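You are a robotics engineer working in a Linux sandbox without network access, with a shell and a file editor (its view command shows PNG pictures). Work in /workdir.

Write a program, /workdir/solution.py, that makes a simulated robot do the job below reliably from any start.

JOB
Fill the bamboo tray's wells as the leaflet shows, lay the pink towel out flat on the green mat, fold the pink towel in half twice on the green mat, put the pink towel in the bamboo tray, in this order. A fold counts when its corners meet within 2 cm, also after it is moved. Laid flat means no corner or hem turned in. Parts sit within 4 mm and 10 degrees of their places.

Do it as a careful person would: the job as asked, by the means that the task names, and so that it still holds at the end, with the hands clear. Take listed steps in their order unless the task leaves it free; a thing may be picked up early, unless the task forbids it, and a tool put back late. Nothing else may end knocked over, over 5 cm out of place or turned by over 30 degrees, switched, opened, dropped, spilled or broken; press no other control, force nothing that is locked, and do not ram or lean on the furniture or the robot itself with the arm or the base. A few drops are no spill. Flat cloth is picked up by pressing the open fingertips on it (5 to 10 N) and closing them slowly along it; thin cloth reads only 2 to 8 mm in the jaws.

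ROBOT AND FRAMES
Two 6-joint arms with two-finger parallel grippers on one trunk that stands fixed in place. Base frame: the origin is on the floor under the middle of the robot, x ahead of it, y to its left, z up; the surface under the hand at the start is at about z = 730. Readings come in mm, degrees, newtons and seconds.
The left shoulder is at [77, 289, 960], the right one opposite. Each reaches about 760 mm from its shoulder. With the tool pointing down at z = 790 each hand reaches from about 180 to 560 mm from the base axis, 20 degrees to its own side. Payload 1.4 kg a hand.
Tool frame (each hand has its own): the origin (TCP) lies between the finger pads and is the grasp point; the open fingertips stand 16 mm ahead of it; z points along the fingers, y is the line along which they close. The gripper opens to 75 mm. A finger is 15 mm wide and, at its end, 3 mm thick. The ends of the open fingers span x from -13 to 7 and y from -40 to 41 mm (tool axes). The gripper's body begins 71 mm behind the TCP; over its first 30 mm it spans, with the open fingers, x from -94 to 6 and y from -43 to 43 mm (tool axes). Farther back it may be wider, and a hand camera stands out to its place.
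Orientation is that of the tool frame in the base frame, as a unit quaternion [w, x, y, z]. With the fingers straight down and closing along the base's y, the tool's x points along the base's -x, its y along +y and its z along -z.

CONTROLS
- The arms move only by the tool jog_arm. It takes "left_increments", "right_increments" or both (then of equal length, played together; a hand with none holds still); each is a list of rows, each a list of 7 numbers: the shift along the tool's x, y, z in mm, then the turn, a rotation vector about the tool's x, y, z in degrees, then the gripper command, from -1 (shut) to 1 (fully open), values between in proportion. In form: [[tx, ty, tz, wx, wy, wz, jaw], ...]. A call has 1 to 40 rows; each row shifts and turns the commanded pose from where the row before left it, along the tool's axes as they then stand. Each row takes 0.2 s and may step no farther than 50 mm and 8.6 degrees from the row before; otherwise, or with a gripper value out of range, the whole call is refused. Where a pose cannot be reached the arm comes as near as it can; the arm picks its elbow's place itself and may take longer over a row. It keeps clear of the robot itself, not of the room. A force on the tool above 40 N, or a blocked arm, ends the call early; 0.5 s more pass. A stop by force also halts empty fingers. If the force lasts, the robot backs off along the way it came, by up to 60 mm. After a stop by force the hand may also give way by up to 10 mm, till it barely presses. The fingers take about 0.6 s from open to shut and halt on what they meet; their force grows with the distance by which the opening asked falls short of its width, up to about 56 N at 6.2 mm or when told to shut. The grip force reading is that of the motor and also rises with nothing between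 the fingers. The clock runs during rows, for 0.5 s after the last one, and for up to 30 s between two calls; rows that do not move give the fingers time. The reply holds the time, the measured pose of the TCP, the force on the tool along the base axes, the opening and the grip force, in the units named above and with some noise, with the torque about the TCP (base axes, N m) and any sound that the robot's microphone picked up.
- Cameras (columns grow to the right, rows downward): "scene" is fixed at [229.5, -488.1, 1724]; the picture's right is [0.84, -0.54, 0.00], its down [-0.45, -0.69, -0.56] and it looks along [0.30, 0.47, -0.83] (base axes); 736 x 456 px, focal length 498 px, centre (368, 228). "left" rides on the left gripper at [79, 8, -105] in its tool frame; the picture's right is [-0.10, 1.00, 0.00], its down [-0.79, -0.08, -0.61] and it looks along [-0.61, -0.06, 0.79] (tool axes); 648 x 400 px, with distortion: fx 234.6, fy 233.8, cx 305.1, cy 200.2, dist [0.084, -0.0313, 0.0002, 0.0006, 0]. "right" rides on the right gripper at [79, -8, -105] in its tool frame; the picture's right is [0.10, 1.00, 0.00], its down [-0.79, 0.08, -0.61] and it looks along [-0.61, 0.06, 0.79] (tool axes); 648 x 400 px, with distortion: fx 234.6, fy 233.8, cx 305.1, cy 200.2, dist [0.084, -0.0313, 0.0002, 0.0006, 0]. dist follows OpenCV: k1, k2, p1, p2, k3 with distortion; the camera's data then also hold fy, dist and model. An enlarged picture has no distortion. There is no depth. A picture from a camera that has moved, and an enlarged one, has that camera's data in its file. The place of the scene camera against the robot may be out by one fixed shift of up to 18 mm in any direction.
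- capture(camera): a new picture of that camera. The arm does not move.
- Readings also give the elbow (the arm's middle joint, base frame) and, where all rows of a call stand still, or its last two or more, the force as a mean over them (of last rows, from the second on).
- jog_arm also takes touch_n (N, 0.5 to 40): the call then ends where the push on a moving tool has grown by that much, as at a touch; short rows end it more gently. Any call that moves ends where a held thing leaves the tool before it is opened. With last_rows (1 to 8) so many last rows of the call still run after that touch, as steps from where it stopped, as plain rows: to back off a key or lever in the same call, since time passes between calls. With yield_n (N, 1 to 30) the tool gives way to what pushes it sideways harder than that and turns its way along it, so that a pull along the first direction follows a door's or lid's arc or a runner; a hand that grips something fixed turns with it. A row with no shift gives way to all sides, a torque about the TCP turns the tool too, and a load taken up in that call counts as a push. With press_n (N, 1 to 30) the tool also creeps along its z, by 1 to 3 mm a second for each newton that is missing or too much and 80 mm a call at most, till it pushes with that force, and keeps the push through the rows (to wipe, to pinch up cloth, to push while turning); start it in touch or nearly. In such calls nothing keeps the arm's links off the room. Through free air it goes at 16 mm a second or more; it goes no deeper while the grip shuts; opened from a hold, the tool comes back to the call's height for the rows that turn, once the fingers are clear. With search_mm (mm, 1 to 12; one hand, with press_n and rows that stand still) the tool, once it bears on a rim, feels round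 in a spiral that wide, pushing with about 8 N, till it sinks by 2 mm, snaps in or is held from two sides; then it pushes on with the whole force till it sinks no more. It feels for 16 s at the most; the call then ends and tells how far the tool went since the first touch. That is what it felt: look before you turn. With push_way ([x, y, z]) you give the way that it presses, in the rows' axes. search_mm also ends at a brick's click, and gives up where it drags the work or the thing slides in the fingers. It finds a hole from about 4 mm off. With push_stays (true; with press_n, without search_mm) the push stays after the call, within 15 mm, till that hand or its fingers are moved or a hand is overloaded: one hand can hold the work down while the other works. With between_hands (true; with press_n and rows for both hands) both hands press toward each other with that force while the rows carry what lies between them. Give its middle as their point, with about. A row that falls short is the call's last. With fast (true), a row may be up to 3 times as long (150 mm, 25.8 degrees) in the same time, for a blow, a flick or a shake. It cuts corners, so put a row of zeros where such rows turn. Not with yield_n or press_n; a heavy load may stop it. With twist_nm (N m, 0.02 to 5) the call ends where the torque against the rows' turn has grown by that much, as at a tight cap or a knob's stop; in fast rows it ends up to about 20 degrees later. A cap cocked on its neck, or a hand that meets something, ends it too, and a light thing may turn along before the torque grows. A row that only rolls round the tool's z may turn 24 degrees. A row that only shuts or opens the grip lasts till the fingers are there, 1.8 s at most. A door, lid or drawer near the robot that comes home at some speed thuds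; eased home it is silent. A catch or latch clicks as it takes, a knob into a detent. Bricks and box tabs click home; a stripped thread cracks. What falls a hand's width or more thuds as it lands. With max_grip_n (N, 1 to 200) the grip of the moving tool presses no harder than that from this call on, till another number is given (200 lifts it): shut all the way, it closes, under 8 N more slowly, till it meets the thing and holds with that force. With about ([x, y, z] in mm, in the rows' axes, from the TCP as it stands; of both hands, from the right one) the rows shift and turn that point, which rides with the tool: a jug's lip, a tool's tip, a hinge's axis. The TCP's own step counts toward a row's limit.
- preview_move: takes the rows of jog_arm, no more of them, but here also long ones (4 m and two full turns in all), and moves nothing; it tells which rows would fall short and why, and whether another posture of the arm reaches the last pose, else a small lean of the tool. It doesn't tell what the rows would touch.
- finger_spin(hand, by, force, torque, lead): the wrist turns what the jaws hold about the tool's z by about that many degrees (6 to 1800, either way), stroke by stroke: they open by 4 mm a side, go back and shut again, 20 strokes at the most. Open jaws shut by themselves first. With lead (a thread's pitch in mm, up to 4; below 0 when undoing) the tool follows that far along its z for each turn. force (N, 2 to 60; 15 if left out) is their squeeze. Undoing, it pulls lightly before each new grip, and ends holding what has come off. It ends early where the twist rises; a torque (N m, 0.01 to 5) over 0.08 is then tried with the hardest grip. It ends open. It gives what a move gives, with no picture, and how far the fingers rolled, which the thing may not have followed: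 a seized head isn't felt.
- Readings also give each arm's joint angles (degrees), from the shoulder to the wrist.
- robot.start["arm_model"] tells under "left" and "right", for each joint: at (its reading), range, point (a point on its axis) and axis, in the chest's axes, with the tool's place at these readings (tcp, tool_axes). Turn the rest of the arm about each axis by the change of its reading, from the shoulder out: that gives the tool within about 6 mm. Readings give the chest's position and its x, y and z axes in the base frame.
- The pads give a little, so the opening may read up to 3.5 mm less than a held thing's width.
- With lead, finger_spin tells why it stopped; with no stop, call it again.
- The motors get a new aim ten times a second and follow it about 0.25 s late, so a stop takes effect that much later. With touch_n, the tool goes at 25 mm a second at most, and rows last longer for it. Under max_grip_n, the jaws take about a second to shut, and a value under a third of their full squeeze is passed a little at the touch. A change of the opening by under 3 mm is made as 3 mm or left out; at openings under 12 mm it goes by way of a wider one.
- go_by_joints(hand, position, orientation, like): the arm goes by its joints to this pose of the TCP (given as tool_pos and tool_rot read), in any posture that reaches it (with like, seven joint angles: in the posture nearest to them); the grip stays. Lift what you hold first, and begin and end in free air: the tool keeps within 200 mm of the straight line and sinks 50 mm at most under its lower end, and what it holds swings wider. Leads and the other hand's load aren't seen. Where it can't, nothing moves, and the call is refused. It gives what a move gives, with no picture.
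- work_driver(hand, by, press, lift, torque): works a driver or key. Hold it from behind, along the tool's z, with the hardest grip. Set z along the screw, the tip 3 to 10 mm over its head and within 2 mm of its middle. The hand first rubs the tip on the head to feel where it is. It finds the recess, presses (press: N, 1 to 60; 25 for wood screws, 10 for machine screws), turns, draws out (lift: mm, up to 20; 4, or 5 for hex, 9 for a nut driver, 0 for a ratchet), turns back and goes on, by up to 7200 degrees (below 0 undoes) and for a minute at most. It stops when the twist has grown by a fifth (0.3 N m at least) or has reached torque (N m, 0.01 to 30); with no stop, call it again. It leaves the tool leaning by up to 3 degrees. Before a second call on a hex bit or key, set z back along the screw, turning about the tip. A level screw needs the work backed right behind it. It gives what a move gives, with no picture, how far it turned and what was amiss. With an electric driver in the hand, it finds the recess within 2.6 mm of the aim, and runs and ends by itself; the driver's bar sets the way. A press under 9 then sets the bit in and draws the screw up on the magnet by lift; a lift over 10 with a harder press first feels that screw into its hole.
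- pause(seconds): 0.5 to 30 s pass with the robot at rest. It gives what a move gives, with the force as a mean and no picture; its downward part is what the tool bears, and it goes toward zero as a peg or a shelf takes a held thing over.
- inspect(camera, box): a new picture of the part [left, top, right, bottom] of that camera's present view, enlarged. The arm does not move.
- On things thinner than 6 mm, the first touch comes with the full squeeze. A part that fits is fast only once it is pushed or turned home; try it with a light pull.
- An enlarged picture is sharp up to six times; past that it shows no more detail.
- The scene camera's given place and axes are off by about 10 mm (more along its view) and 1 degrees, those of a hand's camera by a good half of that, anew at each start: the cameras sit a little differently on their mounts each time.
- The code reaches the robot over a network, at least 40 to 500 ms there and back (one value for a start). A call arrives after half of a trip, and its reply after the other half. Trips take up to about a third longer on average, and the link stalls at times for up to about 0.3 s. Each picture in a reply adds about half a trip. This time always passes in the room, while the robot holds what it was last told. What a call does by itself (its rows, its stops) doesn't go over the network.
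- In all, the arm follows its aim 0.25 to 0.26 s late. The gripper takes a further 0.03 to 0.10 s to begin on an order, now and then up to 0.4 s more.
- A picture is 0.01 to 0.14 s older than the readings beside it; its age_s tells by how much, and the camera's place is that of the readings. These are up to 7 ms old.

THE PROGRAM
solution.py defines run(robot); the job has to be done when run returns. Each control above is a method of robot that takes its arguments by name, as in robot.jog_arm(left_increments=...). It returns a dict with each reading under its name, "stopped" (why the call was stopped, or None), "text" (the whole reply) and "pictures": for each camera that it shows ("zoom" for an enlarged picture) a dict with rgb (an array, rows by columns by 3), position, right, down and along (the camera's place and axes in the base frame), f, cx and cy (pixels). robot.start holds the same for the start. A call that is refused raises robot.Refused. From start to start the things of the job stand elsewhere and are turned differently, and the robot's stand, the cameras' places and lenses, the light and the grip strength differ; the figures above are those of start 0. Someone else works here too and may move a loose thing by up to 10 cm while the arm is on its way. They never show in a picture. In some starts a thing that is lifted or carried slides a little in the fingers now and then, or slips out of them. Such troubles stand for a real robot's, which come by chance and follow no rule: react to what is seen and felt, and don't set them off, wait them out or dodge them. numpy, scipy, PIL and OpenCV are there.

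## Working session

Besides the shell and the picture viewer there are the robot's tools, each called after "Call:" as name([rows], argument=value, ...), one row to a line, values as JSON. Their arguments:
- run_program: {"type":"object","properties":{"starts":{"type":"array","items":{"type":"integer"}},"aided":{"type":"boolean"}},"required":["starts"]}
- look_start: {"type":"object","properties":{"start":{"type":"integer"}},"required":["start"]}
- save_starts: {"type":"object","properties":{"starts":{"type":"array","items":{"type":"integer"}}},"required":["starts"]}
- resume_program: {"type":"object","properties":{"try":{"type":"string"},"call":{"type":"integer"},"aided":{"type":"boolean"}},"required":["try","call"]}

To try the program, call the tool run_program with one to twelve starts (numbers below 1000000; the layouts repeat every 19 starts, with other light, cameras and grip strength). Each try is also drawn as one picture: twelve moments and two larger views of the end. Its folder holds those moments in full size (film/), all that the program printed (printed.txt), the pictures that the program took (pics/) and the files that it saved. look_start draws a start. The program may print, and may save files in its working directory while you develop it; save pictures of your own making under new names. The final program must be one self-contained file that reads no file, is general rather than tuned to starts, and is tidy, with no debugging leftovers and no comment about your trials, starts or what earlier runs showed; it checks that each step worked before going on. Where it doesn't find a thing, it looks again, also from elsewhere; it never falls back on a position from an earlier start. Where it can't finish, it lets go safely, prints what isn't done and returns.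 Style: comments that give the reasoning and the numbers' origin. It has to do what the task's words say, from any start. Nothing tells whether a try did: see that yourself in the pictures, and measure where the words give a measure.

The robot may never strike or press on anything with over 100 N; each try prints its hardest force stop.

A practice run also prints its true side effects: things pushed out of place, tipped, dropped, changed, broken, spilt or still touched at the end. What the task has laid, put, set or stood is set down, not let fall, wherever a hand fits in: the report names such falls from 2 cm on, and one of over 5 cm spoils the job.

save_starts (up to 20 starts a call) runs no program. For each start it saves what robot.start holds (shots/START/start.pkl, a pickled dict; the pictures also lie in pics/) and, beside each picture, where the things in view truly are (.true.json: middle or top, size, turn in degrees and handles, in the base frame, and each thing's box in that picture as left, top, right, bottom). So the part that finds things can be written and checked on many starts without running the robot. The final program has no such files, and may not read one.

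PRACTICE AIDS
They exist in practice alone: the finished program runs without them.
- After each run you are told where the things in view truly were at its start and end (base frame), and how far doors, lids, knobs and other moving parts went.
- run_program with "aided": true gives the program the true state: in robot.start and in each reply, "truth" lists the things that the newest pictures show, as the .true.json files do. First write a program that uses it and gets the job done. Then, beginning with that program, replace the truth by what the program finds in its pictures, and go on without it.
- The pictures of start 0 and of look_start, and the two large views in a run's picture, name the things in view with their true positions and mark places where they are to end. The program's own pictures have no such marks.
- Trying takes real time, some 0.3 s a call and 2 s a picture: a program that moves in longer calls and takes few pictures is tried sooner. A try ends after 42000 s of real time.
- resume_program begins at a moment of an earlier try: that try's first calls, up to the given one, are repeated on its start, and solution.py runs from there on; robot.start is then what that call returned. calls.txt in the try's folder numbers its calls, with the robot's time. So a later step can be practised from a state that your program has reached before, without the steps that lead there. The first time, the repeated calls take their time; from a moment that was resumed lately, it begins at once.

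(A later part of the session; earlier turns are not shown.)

```bash
cd /workdir; ./lg 101_start42 . 220 | head -70; echo ======; ./lg 101_start45 . 220 | head -60
```

```text
#0 0s VAR Y
#1 3s   jog 11  l [259.8, 210.1, 1000.9] F[2.3, -1.2, 1.2] w75.0 g0.1 r [259.7, -211.0, 1000.7] F[2.2, 0.5, 1.3] w75.0 g0.0 
#6 6s   jog 12  l [329.0, 329.7, 989.1] F[0.6, -1.3, 0.9] w75.0 g0.2 r [329.3, -328.5, 988.5] F[-0.8, -0.2, -0.1] w75.0 g0.0 
#11 11s   jog 17  l [300.1, 170.5, 958.5] F[-0.4, -1.3, 0.6] w75.0 g0.0 r [300.4, -170.4, 958.1] F[-0.5, -0.9, -0.3] w75.0 g0.1 
#16 14s   jog 11  l [371.1, 258.9, 931.1] F[-3.2, 1.4, -1.1] w75.0 g0.0 r [370.9, -259.9, 931.8] F[-2.7, 0.1, -0.4] w75.0 g0.0 
#21 23s   jog 9  l [262.0, 399.1, 978.6] F[2.4, 0.5, 0.5] w75.0 g0.0 r [323.6, -251.9, 1032.7] F[0.1, -0.3, -1.5] w75.0 g0.0 
#22 23s SPOTERR [([-5, -5], 0.83), ([-2, -2], 0.33), ([-2, -3], 0.72), ([-7, -1], 0.65), ([-3, 0], 0.6)]
#23 28s   jog 22  l [340.8, -134.6, 973.9] F[-0.4, -1.7, 1.8] w75.0 g0.0 r [242.8, -400.4, 964.6] F[1.9, -1.4, 1.7] w75.0 g0.0 
#24 28s SPOTERR [([-1, -3], 0.91), ([-2, 0], 0.42), ([-2, -3], 0.67), ([-3, -2], 0.69), ([-1, -2], 0.66)]
#24 28s plan base coat right -7.3 5.0 0
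#25 34s   jog 22  l [265.6, 388.6, 979.1] F[0.2, 0.3, -0.4] w75.0 g0.1 r [385.6, -284.5, 838.3] F[-2.9, 0.4, 0.5] w41.9 g0.0 
#26 34s sight base coat [-4. -8.  0.] 0.8 [ 5 48 38]
#26 34s SPOTERR [([0, -6], 0.79)]
#27 34s top [-2.5  2.4 74. ] -217.9 0.7159321
#28 37s   jog 8  r [381.9, -291.3, 781.1] F[-0.6, 0.4, 0.8] w41.9 g0.1 
#29 37s centre [0 0 0] [ 1.2 -4.   3.4]
#30 38s   jog 2  r [383.5, -287.8, 783.8] F[0.6, 0.0, -1.4] w41.9 g0.0 
#31 40s   jog 3 {'max_grip_n': 25} r [383.7, -287.3, 784.3] F[3.5, -0.3, 0.2] w26.7 g22.2 
#32 40s follow [1. 0. 0.] 0.8 0.2
#32 40s HELD gripped w 26.7 [ 2.7 -0.  61.7] F [3.5, -0.3, 0.2] true centre-model [-1.   0.3  0.1] tilt 1
#33 41s   jog 2  r [383.8, -287.3, 784.3] F[0.0, -0.7, -1.4] w29.1 g0.1 
#34 43s   jog 6  r [387.9, -286.6, 843.0] F[-0.1, -0.3, -2.4] w27.3 g7.0 
#35 44s   jog 2  r [387.1, -286.9, 843.9] F[0.3, 0.0, -0.9] w55.2 g0.0 
#36 47s   jog 9  l [266.1, 397.3, 980.6] F[-2.5, -1.4, -1.2] w75.0 g0.1 r [321.5, -253.7, 1030.5] F[-0.3, -0.1, -1.1] w75.0 g0.1 
#37 47s SPOTERR [([-7, -3], 0.83), ([-2, -2], 0.3), ([-2, -2], 0.74), ([-6, -1], 0.63), ([0, -1], 0.6)]
#38 52s   jog 22  l [334.7, -141.7, 987.9] F[-2.6, 4.6, -1.6] w75.0 g0.2 r [247.3, -402.9, 965.9] F[1.0, 0.3, 1.5] w75.0 g0.2 
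#39 52s SPOTERR [([-4, 0], 0.91), ([-2, 0], 0.46), ([-1, -2], 0.72), ([-4, -1], 0.71), ([0, -1], 0.66)]
#39 52s plan base coat right -7.9 5.0 0
#40 58s   jog 22  l [264.3, 396.0, 983.9] F[1.7, 0.5, 0.3] w75.0 g0.1 r [385.9, -286.7, 836.0] F[-1.3, 0.4, 0.8] w43.1 g0.1 
#41 58s sight base coat [ 2. -6.  0.] 0.8 [ 2 54 43]
#41 58s SPOTERR [([0, -4], 0.79)]
#42 58s top [-2.8  1.6 74. ] -218.2 0.7143829
#43 60s   jog 8  r [383.2, -294.3, 780.4] F[-0.8, 0.0, 1.4] w43.1 g0.1 
#44 60s centre [0 0 0] [ 1.8 -3.2  2.3]
#45 62s   jog 2  r [385.9, -291.7, 782.0] F[-1.5, -0.2, -1.6] w43.1 g0.0 
#46 64s   jog 3 {'max_grip_n': 25} r [386.8, -290.8, 782.5] F[2.5, -0.2, -0.3] w27.9 g22.0 
#47 64s follow [1. 0. 0.] -5.0 0.2
#47 64s HELD gripped w 27.9 [ 3.8 -0.  61.4] F [2.5, -0.2, -0.3] true centre-model [-1.7 -2.3  0.2] tilt 0
#48 66s   jog 2  r [387.0, -290.7, 782.5] F[0.3, 0.3, 0.6] w28.2 g8.6 
#49 68s   jog 6  r [390.4, -290.8, 831.5] F[1.0, -0.7, -1.8] w26.7 g0.1 ['stopped in row 5 (right hand): the held thing left the tool; the commanded pose is now the measured one']
#50 69s   jog 2  r [389.9, -290.8, 831.2] F[-0.2, -0.2, 1.2] w54.9 g0.0 
#51 71s   jog 10  l [261.0, 395.6, 981.5] F[2.9, 0.0, 1.5] w75.0 g0.0 r [321.1, -254.4, 1031.1] F[0.9, -0.8, -1.1] w74.7 g0.2 
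#52 71s SPOTERR [([-5, -4], 0.83), ([-2, -2], 0.34), ([-3, -2], 0.73), ([-8, 0], 0.66), ([-3, 0], 0.6)]
#53 77s   jog 22  l [336.4, -143.0, 985.3] F[-0.9, 0.7, 0.0] w75.0 g0.0 r [250.4, -403.9, 965.5] F[0.9, 0.1, 0.9] w74.7 g0.0 
#54 77s SPOTERR [([-1, -2], 0.91), ([-2, 0], 0.44), ([-2, -2], 0.72), ([-4, -1], 0.71), ([0, -1], 0.66)]
#54 77s plan base coat right -8.3 5.0 0
#55 82s   jog 22  l [259.5, 398.4, 983.6] F[1.7, 0.4, 1.4] w75.0 g0.1 r [392.1, -293.7, 834.1] F[-2.5, 0.0, 0.6] w41.9 g0.2 
#56 82s sight base coat [ 0. -4.  0.] 0.7 [ 1 56 47]
#56 82s SPOTERR [([-1, -4], 0.72)]
#57 82s top [-2.2  1.6 74. ] -218.4 0.7228055
#58 85s   jog 8  r [388.2, -296.7, 779.0] F[0.0, 1.0, 3.0] w41.9 g0.1 
#59 85s centre [ 0 37 31] [2.8 0.9 0. ]
#60 86s   jog 1  r [392.7, -298.2, 779.8] F[-0.5, 1.0, 0.3] w41.9 g0.1 
#61 87s   jog 1  r [391.6, -297.8, 778.5] F[-1.3, 0.6, 0.4] w41.9 g0.4 
#62 89s   jog 3 {'max_grip_n': 25} r [390.4, -297.5, 777.9] F[-2.4, 0.3, 1.3] w29.4 g21.7 
#63 89s follow [1. 0. 0.] 1.0 0.2
#63 89s HELD gripped w 29.4 [ 2.  -0.  60.4] F [-2.4, 0.3, 1.3] true centre-model [-0.6 -4.9  0.1] tilt 0
#64 90s   jog 2  r [391.6, -298.9, 778.3] F[-0.3, 0.5, 0.8] w31.3 g0.1 
#65 92s   jog 6  r [397.7, -299.3, 840.1] F[0.4, 0.8, -1.6] w29.4 g6.5 
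#66 93s   jog 2  r [396.5, -300.2, 841.0] F[1.3, -0.1, -1.9] w54.6 g0.1 
#67 96s   jog 9  l [260.3, 397.2, 981.4] F[-0.1, -0.4, 0.6] w75.0 g0.1 r [322.6, -254.6, 1029.1] F[-1.7, 0.1, -1.5] w74.4 g0.1 
#68 96s SPOTERR [([1, 2], 0.83), ([-2, -2], 0.3), ([-3, -2], 0.75), ([-8, 0], 0.63), ([-1, 2], 0.6)]
#69 101s   jog 22  l [329.9, -141.3, 982.5] F[-1.4, 1.7, 0.2] w75.0 g0.0 r [253.0, -406.0, 967.6] F[2.3, -1.5, 0.4] w74.4 g0.0 
#70 101s SPOTERR [([1, 2], 0.91), ([-2, 0], 0.44), ([-1, -2], 0.74), ([-4, 0], 0.75), ([-1, -2], 0.65)]
#70 101s plan base coat right -8.7 5.0 0
#71 107s   jog 22  l [261.7, 396.2, 978.1] F[2.2, -0.1, 0.9] w75.0 g0.0 r [393.8, -299.3, 831.5] F[-2.5, -0.6, 0.8] w43.1 g0.1 
#72 107s sight base coat [ 0. -6.  0.] 0.8 [ 0 57 49]
#72 107s SPOTERR [([1, -3], 0.78)]
#73 107s top [-2.8  2.4 74. ] -218.7 0.7009375
#74 109s   jog 7  r [391.6, -305.1, 778.9] F[-0.1, -0.1, 1.7] w43.1 g0.0 
======
#0 0s VAR X
#1 3s   jog 11  l [260.0, 210.0, 1000.0] F[1.2, 0.7, 1.2] w75.0 g0.2 r [258.3, -210.5, 1000.5] F[2.8, 1.0, 1.1] w75.0 g0.1 
#6 8s   jog 12  l [330.7, 330.6, 989.0] F[0.2, -0.9, 1.0] w75.0 g0.2 r [330.3, -330.5, 989.1] F[0.2, 0.2, 2.1] w75.0 g0.1 
#11 13s   jog 17  l [298.9, 170.0, 958.6] F[1.0, 0.1, 1.9] w75.0 g0.0 r [300.3, -169.6, 959.1] F[-0.1, -0.6, 1.0] w75.0 g0.0 
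#16 18s   jog 11  l [370.9, 260.2, 931.3] F[-2.9, 0.8, -0.6] w75.0 g0.0 r [371.0, -258.8, 931.2] F[-3.9, 0.3, -1.3] w75.0 g0.0 
#21 27s   jog 9  l [263.0, 404.3, 981.0] F[1.6, -0.2, 0.6] w75.0 g0.2 r [292.4, -237.9, 974.9] F[2.0, -0.4, 1.1] w75.0 g0.1 
#22 27s SPOTERR [([-5, -3], 0.44), ([-1, 0], 0.51), ([-1, -1], 0.46), ([3, 3], 0.59), ([-1, 1], 0.66)]
#23 32s   jog 20  l [353.6, -83.7, 979.4] F[0.8, -0.3, 1.1] w75.0 g0.1 r [253.9, -406.8, 978.2] F[-1.1, 1.0, -1.4] w75.0 g0.0 
#24 32s SPOTERR [([155, 113], 0.76), ([-1, -2], 0.58), ([1, 1], 0.6), ([1, 1], 0.72), ([-3, 1], 0.61)]
#24 32s plan base coat right 15.4 35.0 0
#25 38s   jog 20  l [264.1, 402.9, 983.0] F[2.7, -0.1, 0.8] w75.0 g0.1 r [655.9, -134.1, 840.3] F[1.8, 0.2, 1.5] w42.0 g0.1 
#26 38s sight base coat [10. 26.  0.] 0.1 [31  0  0]
#26 38s SPOTERR [([164, 138], 0.09)]
#27 40s   jog 2  r [655.9, -134.1, 840.2] F[1.7, 0.2, 2.1] w42.0 g0.1 
#28 41s   jog 3  r [658.2, -133.5, 858.6] F[-2.6, -1.0, -1.1] w42.0 g0.2 
#29 42s   jog 2  r [657.9, -133.4, 861.9] F[-6.8, -2.4, -0.4] w55.0 g0.1 
#30 46s   jog 15  l [265.3, 402.2, 982.0] F[-1.8, -0.5, -1.7] w75.0 g0.0 r [292.6, -235.4, 977.5] F[2.4, -0.9, 0.9] w75.0 g0.1 
#31 46s SPOTERR [([1, -1], 0.56), ([-1, 0], 0.53), ([-1, -1], 0.45), ([3, -1], 0.55), ([1, -1], 0.66)]
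#32 52s   jog 20  l [353.2, -85.8, 981.6] F[-3.1, 1.9, -0.5] w75.0 g0.1 r [251.6, -405.8, 978.4] F[-2.3, 2.2, -0.1] w75.0 g0.0 
#33 52s SPOTERR [([159, 109], 0.83), ([-1, 0], 0.6), ([1, 2], 0.59), ([2, 1], 0.68), ([-1, -1], 0.68)]
#33 52s plan base coat right 15.5 35.0 0
#34 57s   jog 20  l [266.1, 402.1, 982.7] F[1.6, 0.5, 1.2] w75.0 g0.1 r [661.5, -138.9, 841.2] F[-6.1, -2.7, 0.0] w42.0 g0.0 
#35 57s sight base coat [14. 22.  0.] 0.2 [30  0  0]
#35 57s SPOTERR [([173, 131], 0.19)]
#36 59s   jog 2  r [661.6, -138.9, 841.2] F[-5.5, -1.8, 0.1] w42.0 g0.1 
#37 60s   jog 3  r [662.7, -138.7, 858.9] F[-0.1, -0.7, 1.5] w42.0 g0.0 
#38 62s   jog 2  r [657.5, -140.6, 851.0] F[4.6, 1.3, -0.2] w55.0 g0.0 
#39 66s   jog 15  l [265.1, 403.4, 983.3] F[1.3, 0.5, 0.5] w75.0 g0.1 r [293.9, -235.2, 974.8] F[2.3, -0.4, 0.9] w75.0 g0.1 
#40 66s SPOTERR [([1, -1], 0.61), ([-1, 0], 0.53), ([-1, 0], 0.44), ([3, 1], 0.54), ([1, -1], 0.66)]
#41 71s   jog 20  l [353.9, -84.9, 981.6] F[1.9, -2.7, 0.1] w75.0 g0.0 r [250.7, -405.0, 979.2] F[-1.0, 0.9, -0.5] w75.0 g0.0 
#42 71s SPOTERR [([157, 111], 0.82), ([-1, -2], 0.59), ([-1, 0], 0.58), ([2, 1], 0.67), ([-1, -1], 0.66)]
#42 71s plan base coat right 15.5 35.0 0
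#43 77s   jog 20  l [263.5, 403.2, 982.7] F[1.8, 1.1, 1.7] w75.0 g0.1 r [660.7, -135.7, 843.8] F[-5.7, -2.2, -0.1] w42.0 g0.0 
#44 77s sight base coat [-10.  28.   0.] 0.0 [29  0  0]
#44 77s SPOTERR [([147, 139], 0.0)]
#45 79s   jog 2  r [660.7, -135.7, 843.8] F[-5.9, -1.3, 0.4] w42.0 g0.1 
#46 80s   jog 3  r [659.6, -136.3, 855.4] F[-5.2, -1.6, -1.1] w42.0 g0.0 
#47 82s   jog 2  r [659.1, -136.7, 855.4] F[-0.1, 0.0, -0.2] w55.0 g0.1 
#48 86s   jog 15  l [265.6, 402.8, 982.0] F[-1.8, -0.1, -1.2] w75.0 g0.1 r [295.0, -235.3, 976.5] F[2.4, -0.5, 1.2] w75.0 g0.0 
#49 86s SPOTERR [([1, -1], 0.59), ([-1, 0], 0.52), ([-1, -1], 0.45), ([3, -1], 0.54), ([1, -1], 0.66)]
#50 91s   jog 20  l [352.1, -86.0, 983.7] F[-2.6, 3.3, -2.0] w75.0 g0.0 r [250.9, -404.9, 980.2] F[-0.3, 2.1, -1.2] w75.0 g0.0 
#51 91s SPOTERR [([159, 109], 0.83), ([-1, -2], 0.59), ([-1, 0], 0.57), ([2, 1], 0.68), ([-1, -1], 0.67)]
#51 91s plan base coat right 15.5 35.0 0
#52 97s   jog 20  l [264.6, 401.3, 982.8] F[0.6, 1.5, 1.4] w75.0 g0.0 r [660.4, -137.7, 840.4] F[-3.4, -0.2, -0.1] w42.0 g0.0 
#53 97s sight base coat [16. 24.  0.] 0.5 [29  0  0]
#53 97s SPOTERR [([175, 133], 0.47)]
#54 99s   jog 2  r [660.5, -137.7, 840.6] F[-3.7, -0.5, -0.1] w42.0 g0.1 
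#55 100s   jog 4  r [663.0, -137.7, 864.6] F[-3.3, -0.9, -0.2] w42.0 g0.1 
#56 102s   jog 2  r [662.9, -137.8, 864.9] F[-5.1, -0.8, 0.0] w55.0 g0.0 
#57 106s   jog 15  l [265.7, 402.6, 981.7] F[-1.0, -1.6, 0.1] w75.0 g0.1 r [293.5, -236.0, 976.5] F[1.5, 0.5, -0.4] w75.0 g0.0 
#58 106s SPOTERR [([1, -1], 0.55), ([1, 0], 0.51), ([-1, 0], 0.48), ([3, 3], 0.54), ([1, -1], 0.66)]
#59 111s   jog 20  l [353.6, -84.6, 982.3] F[-2.3, 3.3, -1.6] w75.0 g0.1 r [250.6, -405.4, 978.8] F[-1.4, 1.1, -1.5] w75.0 g0.1 
#60 111s SPOTERR [([159, 109], 0.83), ([-1, -2], 0.58), ([-1, 0], 0.6), ([2, 1], 0.64), ([-1, -1], 0.67)]
#60 111s plan base coat right 15.5 35.0 0
#61 117s   jog 20  l [264.3, 402.1, 982.8] F[2.0, 0.3, 1.1] w75.0 g0.1 r [660.1, -136.8, 841.9] F[-6.6, -1.6, 0.4] w42.0 g0.1 
#62 117s sight base coat [20. 22.  0.] 0.1 [30  0  0]
#62 117s SPOTERR [([179, 131], 0.14)]
#63 118s   jog 2  r [660.2, -136.8, 841.9] F[-6.0, -2.0, 0.3] w42.0 g0.1 
#64 120s   jog 3  r [662.4, -136.3, 859.0] F[-3.9, -1.7, -1.3] w42.0 g0.1 
#65 122s   jog 2  r [660.5, -137.0, 858.3] F[2.4, 0.5, -0.1] w55.0 g0.1 
```

```bash
cd /workdir; cat p3_move.py; cat exphead.py | head -230
```

```text
# ---------------------------------------------------------------------------------------------
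# Moving. All poses here are true ones; the calibration turns them into the robot's own.
# ---------------------------------------------------------------------------------------------

# How far friction leaves each joint behind its command, measured on moves through free air.
LAG = vec(0.08, 0.28, 0.2, 0.42, 0.35, 0.42)
ROW_SECONDS, ROWS_A_CALL = 0.2, 40
FULL_OPENING = 75.0
PARTS_TOP = 816.0  # no part stands higher, in the tray or in its well
# The hand's bulk in tool axes, from the job's text: fingertips, the corners of the gripper's
# body with its rails, the camera, and the wrist's motors.
HAND_POINTS = np.array(
    [(x, y, 16) for x in (-13, 7) for y in (-12, 12)]
    + [(x, y, z) for x in (-94, 6) for y in (-55, 55) for z in (-71, -101)]
    + [(x, y, z) for x in (62, 102) for y in (-28, 28) for z in (-85, -128)]
    + [(-44 + x, y, -180) for x, y in ((-70, 0), (70, 0), (0, -70), (0, 70))], float)


def eased(count):
    """`count` fractions up to 1 that speed up over the first two rows and slow down over the last
    three, so that the soft joints do not overshoot and what hangs in the hand does not swing."""
    k = np.arange(count)
    speed = np.minimum(1, np.minimum((k + 1) / 2.5, (count - k) / 3.5))
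    return np.cumsum(speed) / speed.sum()


class Rig:
    """The robot, with what is known about it and the table."""

    def __init__(self, robot):
        self.robot = robot
        self.calibration = Calibration(robot.start)
        self.leaflet = None
        self.standing = [(0, 0, *TRAY_HALF)]  # where parts stand in the tray: u, v and half sizes
        self.joints, self.width, self.jaw, self.aim = {}, {}, {}, {}
        self._read(robot.start)
        for hand in HANDS:
            self.aim[hand] = self.joints[hand]
            self.jaw[hand] = min(self.width[hand] + 0.5, FULL_OPENING)

    def _read(self, reply):
        self.reply = reply
        for hand in HANDS:
            if hand + "_tool_pos" in reply:
                self.joints[hand] = inverse(hand, vec(*reply[hand + "_tool_pos"]),
                                            from_quaternion(reply[hand + "_tool_rot"]))
                self.width[hand] = reply[hand + "_width"]

    def pose(self, hand):
        return forward(hand, self.joints[hand] + self.calibration.offsets(hand))

    def joints_for(self, hand, place, axes):
        return inverse(hand, place, axes) - self.calibration.offsets(hand)

    def room(self, hand, place, axes):
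        """How freely the hand can take this pose: the least of its joints' room (degrees) and of
        half its distance (mm) from the things around. Below zero it can't."""
        q = self.joints_for(hand, place, axes)
        if joint_room(q) < 0:
            return joint_room(q)
        points = place + HAND_POINTS @ axes.T
        # The robot keeps its hands off the beam by its own readings, and 11 mm farther than here.
        read_place, read_axes = forward(hand, q)
        both = np.vstack([points, read_place + HAND_POINTS @ read_axes.T - 11 * X])
        gaps = [np.maximum(both[:, 0] - BEAM_FRONT - 15, both[:, 2] - BEAM_TOP - 10).min(),
                points[4:, 2].min() - MAT_Z - 8]
        # It does not keep the camera off the shoulder and the upper arm, 55 mm in radius.
        upper_arm = UPPER_ARM * (turn(Z * q[0]) @ turn(Y * q[1]))[:, 2]
        from_shoulder = points - ARM_BASE[hand]
        part = np.clip(from_shoulder @ upper_arm / UPPER_ARM**2, 0, 1)
        gaps.append(length(from_shoulder - part[:, None] * upper_arm).min() - 80)
        if self.leaflet is not None:
            # It leans back by about 25 degrees and is 265 mm high; 15 mm are kept from it.
            u, v, z = from_base(self.leaflet, points).T
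            gaps.append(np.max([0.4 * (z - MAT_Z) - u, abs(v) - LEAFLET_HALF,
                                z - MAT_Z - 265], 0).min() - 15)
        u, v, z = from_base(self.calibration.tray, points[4:]).T
        for at_u, at_v, half_u, half_v, top in [(0, 0, *TRAY_HALF, RACK_Z)] + [
                (*box, PARTS_TOP) for box in self.standing]:
            gaps.append(np.max([abs(u - at_u) - half_u, abs(v - at_v) - half_v, z - top], 0).min() - 6)
        return min(joint_room(q), min(gaps) / 2)

    def _rows(self, hand, joint_rows, openings):
        """jog_arm rows that lead the joints through these angles. Each joint is commanded ahead
        by its lag, to the side that it moves to. Also gives how far each joint last went one way."""
        before = self.joints[hand]
        lead, run = self.aim[hand] - before, np.zeros(6)
        place, axes = forward(hand, before + lead)
        rows = []
        for q, opening in zip(joint_rows, openings):
            step = q - before
            run = np.where(step * run < 0, 0, run) + step
            lead = lead + (LAG * np.sign(step) - lead) * (1 - np.exp(-abs(step) / 0.2))
            new_place, new_axes = forward(hand, q + lead)
            rows.append([*((new_place - place) @ axes), *turn_vector(axes.T @ new_axes),
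                         2 * opening / FULL_OPENING - 1])
            before, place, axes = q, new_place, new_axes
        self.aim[hand], self.jaw[hand] = before + lead, openings[-1]
        return [[round(float(number), 4) for number in row] for row in rows], run

    def play(self, joint_rows, openings=None, rest=0, **options):
        """Runs rows of joint angles for one hand or both, then `rest` still rows. `openings`
        gives a hand's opening in mm, as one number or one for each row. True if nothing stopped it."""
        rows, runs = {}, {}
        for hand, qs in joint_rows.items():
            opening = np.broadcast_to((openings or {}).get(hand, self.jaw[hand]), len(qs))
            rows[hand], runs[hand] = self._rows(hand, [*qs] + [qs[-1]] * rest,
                                                [*opening] + [opening[-1]] * rest)
        for first in range(0, len(qs) + rest, ROWS_A_CALL):
            self._read(self.robot.jog_arm(**{hand + "_increments": some[first:first + ROWS_A_CALL]
                                             for hand, some in rows.items()}, **options))
            if self.reply["stopped"]:
                break
        # The command itself is not reported. After a stop or a press it is where the hand is;
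        # otherwise a joint that has been moving shows by how much the reckoning has drifted.
        for hand, run in runs.items():
            lead, due = self.aim[hand] - self.joints[hand], LAG * np.sign(run)
            lead = np.where(abs(run) > 1, due + np.clip((lead - due) / 2, -LAG, LAG),
                            np.clip(lead, -1.5 * LAG, 1.5 * LAG))
            self.aim[hand] = self.joints[hand] + lead * (not self.reply["stopped"]
                                                         and "press_n" not in options)
        return not self.reply["stopped"]

    def move(self, paths, speed=150.0, openings=None, rest=0, **options):
        """Leads one hand or both in straight lines through lists of poses, equally many for each.
        `speed` is in mm a second; turning by a degree takes as long as going 5 mm."""
        keys = {hand: [self.pose(hand), *poses] for hand, poses in paths.items()}
        legs = np.max([[max(length(b[0] - a[0]), 5 * length(turn_vector(a[1].T @ b[1])), 1e-3)
                        for a, b in zip(poses, poses[1:])] for poses in keys.values()], 0)
        steady = legs.sum() / (speed * ROW_SECONDS)
        count = math.ceil(steady + min(2.2, 2 * steady))
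        phases = np.interp(eased(count) * legs.sum(), np.r_[0, np.cumsum(legs)],
                           range(len(legs) + 1))
        joint_rows = {hand: [] for hand in keys}
        for hand, poses in keys.items():
            for phase in phases:
                leg = min(int(phase), len(legs) - 1)
                (a, a_axes), (b, b_axes), part = poses[leg], poses[leg + 1], phase - leg
                q = self.joints_for(hand, a + part * (b - a),
                                    a_axes @ turn(part * turn_vector(a_axes.T @ b_axes)))
                if joint_room(q) < min(-3, joint_room(self.joints[hand]) - 1):
                    note("out of reach", hand, a + part * (b - a), q)  # DEV
                    raise Trouble(f"the way is out of the {hand} arm's reach")
                joint_rows[hand].append(q)
        return self.play(joint_rows, openings, rest, **options)

    def _arc(self, hand, goal, count, bulge):
        """Joint angles from here to the goal's, which always stays within reach. The way is lifted
        where it would dip below the lower of its ends, and bulges (outward, upward) in its middle."""
        start, rows = self.joints[hand], []
        floor = min(forward(hand, start)[0][2], forward(hand, goal)[0][2], 900)
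        for part in eased(count):
            q = start + part * (goal - start)
            place, axes = forward(hand, q)
            place = at_height(place, max(place[2], floor))
            rows.append(inverse(hand, place + math.sin(math.pi * part)
                                * (bulge[0] * toward(q[0]) + bulge[1] * Z), axes))
        return rows

    def travel(self, goals, openings=None, rest=1):
        """Takes empty hands to poses, each by the first way that has room, or else the roomiest."""
        ways = {}
        for hand, pose in goals.items():
            goal, options = self.joints_for(hand, *pose), []
            enough = min(0, self.room(hand, *self.pose(hand)), self.room(hand, *pose)) - 1
            for bulge in ((0, 0), (0, 60), (60, 40), (-60, 60), (120, 60), (60, 140), (-60, 140)):
                options.append((min(self.room(hand, *forward(hand, q + self.calibration.offsets(hand)))
                                    for q in self._arc(hand, goal, 20, bulge)), bulge))
                if options[-1][0] >= enough:
                    break
            if len(options) > 1: note("bulge", hand, options)  # DEV
            ways[hand] = goal, max(options)[1]
        for count in range(3, 120):
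            joint_rows, longest = {}, 0
            for hand, (goal, bulge) in ways.items():
                joint_rows[hand] = self._arc(hand, goal, count, bulge)
                poses = [forward(hand, q) for q in [self.joints[hand], *joint_rows[hand]]]
                longest = max([longest] + [max(length(b[0] - a[0]) / 44,
                                               length(turn_vector(a[1].T @ b[1])) / 6.8)
                                           for a, b in zip(poses, poses[1:])])
            if longest <= 1:  # rows stay short of jog_arm's limits, with the lead added
                break
        if not self.play(joint_rows, openings, rest):
            raise Trouble("an arm was stopped on its way: " + self.reply["stopped"])

    def settle(self, goals, within=1.0, tries=4):
        """Corrects until the readings put the fingertips within so many mm of their goals."""
        for _ in range(tries):
            off = {hand: [pose] for hand, pose in goals.items()
                   if length(self.pose(hand)[0] - pose[0]) > within}
            if not off:
                return
            self.move(off, speed=60)

    def shift(self, offsets, speed=100.0, **options):
        """Moves hands by offsets, without turning them."""
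        return self.move({hand: [(self.pose(hand)[0] + offset, self.pose(hand)[1])]
                          for hand, offset in offsets.items()}, speed, **options)

    def grip(self, openings, **options):
        """Only opens or shuts: each hand goes through its openings (mm), one a row."""
        openings = {hand: np.atleast_1d(some) for hand, some in openings.items()}
        return self.play({hand: [self.joints[hand]] * len(some) for hand, some in openings.items()},
                         openings, **options)

    def snap(self, hand, box=None):
        """A picture from a hand's camera; with `box`, that part of it enlarged."""
        if box is None:
            data = self.robot.capture(camera=hand)["pictures"][hand]
        else:
            data = self.robot.inspect(camera=hand, box=[int(b) for b in box])["pictures"]["zoom"]
        return self.calibration.take(data, hand)

    def look(self, hand):
        """A whole picture with the hand itself blacked out, placed by the edges it shows."""
        picture = self.snap(hand)
        picture.rgb[picture.hand_mask(self.width[hand])] = 0
        self.calibration.loosen_tray()
        picture.fitted = self.calibration.observe(picture)
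        keep("look", picture)  # DEV
        return picture

    def close_up(self, picture, points, margin):
        """An enlarged picture of the points, from where the whole `picture` was just taken."""
        pixels = picture.project(np.asarray(points))
        low = np.clip(pixels.min(0) - margin, 0, picture.size - 40)
        high = np.clip(pixels.max(0) + margin, low + 40, picture.size)
        close = self.snap(picture.hand, [*low, *high])
        keep("close", close)  # DEV
        return close


# ---------------------------------------------------------------------------------------------
# The first look round
# ---------------------------------------------------------------------------------------------

SIDE = {"left": 1, "right": -1}
TIPS_BOX = (195, 110, 415, 246)  # holds both open fingertips wherever the camera sits on its mount
# Views for the left hand, mirrored for the right: place, heading, pitch and roll. They are high
# above the table, on its near half, and differ in every joint so that the offsets show.
SURVEY_VIEWS = (((260, 210, 1000), 0, 8, 0), ((330, 330, 990), -50, 10, 12),
                ((300, 170, 960), 35, 5, -12), ((370, 260, 930), -10, 12, 0))
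SPARE_VIEWS = (((300, 480, 1000), -20, 12, 0), ((380, 180, 1020), 60, 15, 0))


def mirrored(hand, place, heading, pitch, roll):
    s = SIDE[hand]
    return vec(*place) * (1, s, 1), attitude(s * heading, pitch, s * roll)


def rest_pose(hand):
    """Above the near edge of the table on the hand's own side, out of the other's way."""
    return mirrored(hand, (250, 400, 980), 10, 5, 0)


def fit_best(calibration, part, spread, guesses, pictures, outline):
    """Fits the pictures from each guess of the mat's or the tray's pose. Gives, best first, how
    many points of that outline fitted and the calibration that goes with it."""
    before, fits = (calibration.state, calibration.cov), []
    for guess in guesses:
        calibration.state, calibration.cov = before[0].copy(), before[1].copy()
        calibration.forget(part, spread, guess)
        fitted = calibration.observe(*pictures)
        fits.append((fitted[outline], calibration.state, calibration.cov))
    calibration.state, calibration.cov = before
    note("fits", guesses, [int(fit[0]) for fit in fits])  # DEV
    return sorted(fits, key=lambda fit: -fit[0])


def adopt(calibration, fit, pictures):
    calibration.state, calibration.cov = fit[1:]
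    for picture in pictures:
        calibration.observe(picture)
< truncated lines 276-279 >
...es. Uncalibrated views disagree by centimetres, so
    besides the best placement the best one square to the robot is tried, for either hand's views."""
    guesses = [find_mat(pictures, range(-20, 21, 2)), find_mat(pictures, [0])]
    guesses += [find_mat([p for p in pictures if p.hand == hand], [0]) for hand in HANDS]
    guesses = [guess for k, guess in enumerate(guesses)
               if all(length((guess - other) * (1, 1, 6)) > 30 for other in guesses[:k])]
    best = fit_best(rig.calibration, Calibration.MAT, (25, 25, 3), guesses, pictures, 0)[0]
    found = best[0] > 35 * len(pictures)  # a true fit has 60 points a picture or more
    if found:
        adopt(rig.calibration, best, pictures)
    return found


def fit_tray(rig, pictures):
    """Finds the tray anew and fits it to the pictures. The end with the wells is the one at which
    clearly more of their rims fit."""
    pose = find_tray(pictures)
    if pose is None:
        return False
    best, other = fit_best(rig.calibration, Calibration.TRAY, (15, 15, 4),
                           [pose, pose - 180 * Z], pictures, 2)
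    found = best[0] > 30 + 1.5 * other[0]
    if found:
        adopt(rig.calibration, best, pictures)
    return found


def refit_tray(rig, pictures):
    """Fits a tray that has been shifted. Its wells may be filled by now, so the end that has them
    is taken to point about as it did."""
    pose = find_tray(pictures)
    if pose is not None:
        pose[2] = rig.calibration.tray[2] + wrap(pose[2] - rig.calibration.tray[2], 180)
        best, = fit_best(rig.calibration, Calibration.TRAY, (15, 15, 4), [pose], pictures, 1)
        if best[0] > 30 * len(pictures):
            adopt(rig.calibration, best, pictures)


def survey(rig):
    """Calibrates both hands and finds the mat, the tray and the leaflet. Gives the pictures."""
    calibration = rig.calibration
    pictures, tip_views, uncalibrated = [], {hand: [] for hand in HANDS}, set(HANDS)
    for number, view in enumerate(SURVEY_VIEWS + SPARE_VIEWS, 1):
        rig.travel({hand: mirrored(hand, *view) for hand in HANDS},
                   {hand: FULL_OPENING for hand in HANDS}, rest=2)
        for hand in HANDS:
            pictures.append(rig.snap(hand))
            if hand in uncalibrated:
                tip_views[hand].append(rig.snap(hand, TIPS_BOX))
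        if number < len(SURVEY_VIEWS):
            continue
        for hand in sorted(uncalibrated):
            tips = find_fingertips(tip_views[hand])
            if tips is not None and calibration.fit_fingertips(tip_views[hand][-1], tips):
                uncalibrated.remove(hand)
        for picture in pictures:
            calibration.pose(picture)
            if picture.hand not in uncalibrated:
                picture.rgb[picture.hand_mask(FULL_OPENING)] = 0
        if not uncalibrated and fit_mat(rig, pictures) and fit_tray(rig, pictures):
            rig.leaflet = find_leaflet(pictures)
            for picture in pictures: keep("survey", picture)  # DEV
            return pictures
    raise Trouble("the fingertips, the mat or the tray could not be made out")


def other(hand):
    return HANDS[hand == "left"]


def near_other(hand, point):
    """Whether a hand over this point would come too near the other one at its rest."""
    return length((point - rest_pose(other(hand))[0])[:2]) < 230


def look_over(rig, points, earlier=(), backs=(30, 110, 190, 270), heights=(380, 310)):
    """Takes an empty hand to where its camera sees the most of the points, as steeply as it can
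    and from another side than the earlier pictures did, and gives the picture. The camera may stand
    at these distances back from the points' middle and at these heights over the mat."""
    middle, options = points.mean(0), []
    for hand in HANDS:
        radial = bearing(middle - ARM_BASE[hand])
        mount, mount_axes = rig.calibration.camera_in_tool(hand)
        for swing, back, height in itertools.product((0, -35, 35, -70, 70), backs, heights):
            eye = at_height(middle, MAT_Z + height) - back * toward(radial + swing)
            # The picture is clear of the fingers from the tool's axis to 38 degrees ahead of it.
            axes = attitude(radial + swing, math.degrees(math.atan2(back, height)) - 19)
            pose = eye - axes @ mount, axes
            if rig.room(hand, *pose) < 3 or near_other(hand, pose[0]):
                continue
            local = (points - eye) @ axes @ mount_axes
            across, down = local[:, 0] / local[:, 2], local[:, 1] / local[:, 2]
            seen = ((abs(across) < 1.1) & (down > -0.76) & ~behind_beam(points, eye)
                    & (down < np.where(abs(across) < 0.15, 0.3, -0.15)))
            fresh = min([length(eye - picture.place) for picture in earlier] + [220]) / 220
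            options.append((seen.mean() + 0.6 * fresh - back / 1000 - abs(swing) / 700
                            - length(pose[0] - rig.pose(hand)[0]) / 4000, hand, pose))
    if not options:
        raise Trouble("no camera can be brought over the place to be looked at")
    _, hand, pose = max(options, key=lambda option: option[0])
    rig.travel({hand: pose, other(hand): rest_pose(other(hand))}, {hand: FULL_OPENING}, rest=2)
    return rig.look(hand)
def corners(): return truth('pink towel','own_corners')
def tw(tag):
    if not _D['truth']: return
    C=corners(); note('TOWEL',tag,C.round().astype(int).tolist(),truth('pink towel','lies_open'),'top',truth('pink towel','top_z'),'sides',[int(length(C[i]-C[(i+1)%4])) for i in range(4)],[int(length(C[i]-C[i+2])) for i in range(2)])
def shot(rig,tag,P=None,rad=330):
    scene(rig,tag,corners().mean(0) if P is None else P,rad); tw(tag)
def ccal(rig): return to_base(rig.calibration.mat,corners()-at_height(truth('green mat','top'),0))
def own(rig,hand,tag): keep(tag,rig.snap(hand,(145,50,465,250)))
def park(rig,h): rig.travel({h:mirrored(h,(330,300,1230),0,45,0)})
NAMES=['base coat bottle','colour coat bottle','gloss coat bottle','nail oil bottle','sanding block']
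USE_TRUTH=[False]
def dev_in_tray(rig,name):
    """true place of a thing, carried over to the calibration's frame by way of the tray"""
    T=truth('bamboo tray'); tp=vec(T[0],T[1],float(truth('bamboo tray','yaw')))
    for t in _D['truth']:
        if t['name']=='bamboo tray' and 'centre' in t: tp[2]=t['yaw']
    return to_base(rig.calibration.tray,from_base(tp,truth(name)))
def dev_spots(rig,spots,first=0):
    if not _D['truth'] or any(truth(n) is None for n in NAMES): return spots
    tr=[dev_in_tray(rig,n)-37*Z for n in NAMES[first:first+len(spots)]]
    note('SPOTERR',[((f-t)[:2].round().astype(int).tolist(),round(float(s),2)) for (f,s),t in zip(spots,tr)])
    return [(at_height(t,ground_at(rig.calibration.tray,t)),1) for t in tr] if USE_TRUTH[0] else spots
def dev_held(rig,held,tag,number=None,look=False):
    f=held.foot(); s=''; t=''
    if number is not None: s=(f-well_of(rig.calibration,number))@turn(Z*rig.calibration.tray[2])
    if look and _D['truth']:
        n=NAMES[PARTS.index(held.part)]
        t=('true centre-model',(dev_in_tray(rig,n)-37*Z-f)@rig.pose(held.hand)[1],'tilt',truth(n,'tilt'))
    note('HELD',tag,'w',rig.width[held.hand],held.foot_in_tool if tag=='gripped' else s,'F',rig.reply.get(held.hand+'_ft_force'),*t)
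def variant(**d):
    L=open('/workdir/queue.txt').read().strip().split('\n'); open('/workdir/queue.txt','w').write('\n'.join(L[1:]))
    v=eval('dict('+L[0]+')'); note('VAR',v); d.update(v); return type('V',(),d)
def old(rig): rig.calibration.empty_wells=set(range(5)); rig.standing=[(0,0,*TRAY_HALF)]
def quad(tag,ref=0,order=(0,3,2,1),way=Y):
    """corners from bottom to top: (along way, across, height)"""
    C=corners(); s=np.cross(way,Z); P=C[:,:2]; mx=max(length(P[i]-P[j]) for i in range(4) for j in range(4))
    note('Q',tag,*[(int(round((C[k]-C[ref])@way)),int(round((C[k]-C[ref])@s)),int(C[k][2]-730)) for k in order],'max',int(round(mx)),'ref',C[ref][:2].round())
def dev_quad(tag,way):
    if not _D['truth']: return
    C=corners(); o=np.argsort(C[:,2]); s=np.cross(way,Z); P=C[:,:2]; mx=max(length(P[i]-P[j]) for i in range(4) for j in range(4))
    note('Q',tag,*[(int(round((C[k]-C[o[0]])@way)),int(round((C[k]-C[o[0]])@s)),int(C[k][2]-730)) for k in o],'max',int(round(mx)))
def dev_pinch(rig,hand,tag,p):
    s=''
    if tag=="shut": keep(tag,rig.snap(hand),tip=tip_of(rig,hand),width=rig.width[hand])
    if _D['truth'] and tag!='above':
        C=ccal(rig); t=tip_of(rig,hand); A=rig.pose(hand)[1]; h=unit(at_height(-A[:,0],0))
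        for k in np.argsort(length(C-t))[:2]:
            if length(C[k]-t)<170: s+=f' c{k}'+str(vec((C[k]-t)@h,(C[k]-t)@np.cross(Z,h),C[k][2]-730).round())
    if tag!='above': note('PINCH',hand,tag,tip_of(rig,hand)-p,'w',rig.width[hand],s)
def dev_hang(rig):
    for hand in HANDS:
        keep('hang',rig.snap(hand),tip=tip_of(rig,hand),width=rig.width[hand])
    if not _D['truth']: return True
    for hand in HANDS:
        C=ccal(rig); t=tip_of(rig,hand)
        note('HANG',hand,*[f'c{k}'+str((C[k]-t).round())+f' {length(C[k]-t):.0f}' for k in np.argsort(length(C-t))[:2]])
    return True
def dev_sheet(rig,done,cloth,sh):
    note('SHEET',done,'area',int(cloth.area/1000),'L',sh.lengths.round(),'W',sh.widths.round(),'gaps',sh.gaps.ravel().round(),'wav',round(float(sh.waviness),1),'mid',sh.middle[:2].round(),'dir',round(bearing(sh.along)))
    if not _D['truth']: return
    tw('seen'); C=corners()
    if done==1:
        for k in np.argsort(C[:,2])[:4]:
            j=min((j for j in range(4) if j!=k),key=lambda j:length(C[j]-C[k]))
            if (C[j][2],j)>(C[k][2],k): note('F1',round(float((C[j]-C[k])@sh.along)),round(float((C[j]-C[k])@sh.across)))
    if done>=2: dev_quad('seen',sh.along)
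def dev_look(rig,tag,along,hand='left'):
    if _D['truth']: keep(tag,rig.snap(hand),tip=tip_of(rig,hand),width=rig.width[hand]); dev_quad(tag,along)
def dev_end(rig,strip,guess,seen,swing):
    if not _D['truth']: return
    C=ccal(rig); A=np.stack([strip.along,strip.across]).T; _KEPT[-1].update(tag='end',tip=tip_of(rig,'left'),width=rig.width['left'])
    note('END','seen-guess',(seen-guess)@A,'swing',swing,'true-seen',[((C[k]-seen)@A).round() for k in np.argsort(C[:,2])[:2]])
def qpinch(rig,hand,point,axes,opening,force):
    rig.travel({hand: tip_pose(point + 60 * Z, axes)}, {hand: opening})
    above = tip_pose(point + (18 + 10 * abs(axes[2, 0]) + opening / 2 * abs(axes[2, 1])) * Z, axes)
    rig.move({hand: [above]}, 120, {hand: opening}); rig.settle({hand: above}, within=1.5, tries=2)
    for _ in range(4):
        before = tip_of(rig, hand)[2]
        press_down(rig, hand, force, [opening] * 8)
        if tip_of(rig, hand)[2] > before - 1.5 or tip_of(rig, hand)[2] < MAT_Z + 2: break
    openings = np.linspace(opening, 0, 9)[1:]
    while len(openings) and not press_down(rig, hand, force, openings):
        openings = openings[1:][openings[1:] < rig.width[hand] - 2]
def dev_regrip(rig,hand,force):
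    g=lambda:(rig.width[hand],rig.reply[hand+'_gripper_force'])
    if rig.width[hand]<1 or g()[1]>30: return
    a=g(); rig.grip({hand:0},max_grip_n=45); b=g(); c=None
    if b[1]<30:
        rig.grip({hand:0},max_grip_n=200); press_down(rig,hand,force,[14,0,0]); c=g()
    note('REGRIP',a,b,c)
def dev_fold(rig,tag):
    if not _D['truth']: return True
    C=ccal(rig); s=''
    for h in HANDS:
        t=tip_of(rig,h); ks=[k for k in range(4) if (C[k][1]>C[:,1].mean())==(h=='left')]
        if tag=='hang': _D[h]=sorted(ks,key=lambda k:length(C[k]-t))
        a,b=_D[h]; s+=f' | {h[0]} w{rig.width[h]} '+(f'held{(C[a]-t).round()} ' if tag in('hang','down') else '')+(f'top-bot {(C[a]-C[b])[:2].round()} z{C[a][2]-730:.0f},{C[b][2]-730:.0f}' if tag in('down','free') else f'low{(C[b]-730*Z).round()}')
    note('FOLD',tag,s)
    if hasattr(rig,'scene0') and tag in _D.get('show',()): scene(rig,tag,at_height(C.mean(0),780),300)
    return True
def dev_below(rig,below):
    if _D['truth']: note('BELOW',*[None if below[h] is None else (below[h]-ccal(rig)[_D[h][1]]).round() for h in HANDS])
def dev_span(rig,tag):
    note('SPAN',tag,length(tip_of(rig,'left')-tip_of(rig,'right')),*[(rig.width[h],rig.reply[h+'_gripper_force'],rig.reply[h+'_ft_force'][1]) for h in HANDS]); tw(tag); return True
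def dev_f1(rig,tag):
    note('LEAN',*[round(float(np.degrees(np.arcsin(-rig.pose(h)[1][0,2])))) for h in HANDS])

def eye_pose(rig,hand,eye,target):
    m,ma=rig.calibration.camera_in_tool(hand); best=None
    for h,p,r in itertools.product(range(-180,180,15),range(-30,51,10),(0,-20,20,-40,40)):
        A=attitude(h,p,r); P=eye-A@m; l=(target-eye)@A@ma
        if l[2]<=0: continue
        ac,dn=l[0]/l[2],l[1]/l[2]
        if abs(ac)>0.8 or not -0.6<dn<-0.25 or (P+A@TIP)[2]<MAT_Z+45: continue
        c=abs(ac)*30+abs(p)/2+abs(r)/2+abs(wrap(h-bearing(-rig.pose(hand)[1][:,0])))/10
        if (best is None or c<best[0]) and rig.room(hand,P,A)>1: best=c,P,A
    return best and best[1:]
def dev_views(rig,hand,corner,along):
    if not _D['truth']: return
    corner=at_height(ccal(rig).mean(0),MAT_Z+12); across=np.cross(along,Z); d=0.8*along-0.6*across
    for tag,out,up in (('T',30,230),('B',190,220)):
        pose=eye_pose(rig,hand,corner+out*d+up*Z,corner)
        if pose is None: note('noview',tag); continue
        rig.travel({hand:pose},{hand:75},rest=2)
        p=rig.look(hand); _KEPT[-1].update(tag='v'+tag,along=along)
        pts=[corner+a*along+b*across+z*Z for a in(-60,35) for b in(-35,60) for z in(-12,20)]
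        rig.close_up(p,pts,2); _KEPT[-1].update(tag='z'+tag,along=along)
def last_cloth(run,call,rig):
    K=_pk.load(open(f'/workdir/runs/{run}/kept.pkl','rb')); d=[k for k in K if k['tag']=='cloth' and k['n']<=call][-1]
    c=Cloth.__new__(Cloth); c.outline=d['outline']; c.area=d['area']; c.z=d['outline'][0,2]; c.mat=rig.calibration.mat.copy(); return c
def layers(): 
    if 'order' not in _D: _D['order']=np.argsort(corners()[:,2])
    return _D['order']
def lq(tag,way):
    C=corners(); o=layers(); s=np.cross(way,Z); P=C[:,:2]; mx=max(length(P[i]-P[j]) for i in range(4) for j in range(4))
    note('Q',tag,*[(int(round((C[k]-C[o[0]])@way)),int(round((C[k]-C[o[0]])@s)),int(C[k][2]-730)) for k in o],'max',int(round(mx)))

import random as _rnd
UNDO=_rnd.SystemRandom().choice('XYY'); FORCE=[1]; note('VAR',UNDO)
def dev_undo_x(rig,cloth,packet,work):
    inward=unit(packet.across-packet.along); c=packet.corners[1,0]
    plan=plan_pinch(rig,'left',c+40*inward,bearing(inward),30,20); rig.travel({"right": rest_pose("right")})
    if pinch(rig,cloth,plan,52,10,200) and raise_cloth(rig,['left'],40):
        note("UNDO w", rig.width["left"]); tw("undo lifted")
        tow(rig,'left',to_base(work,(45,-190,MAT_Z)),work)
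    return True
_apart=corners_apart
def corners_apart(rig,packet,floor):
    g=_apart(rig,packet,floor); note('GAP',g); dev_quad('gap',packet.along)
    if FORCE[0]: FORCE[0]-=1; note('FORCED'); return 99
    return g
```

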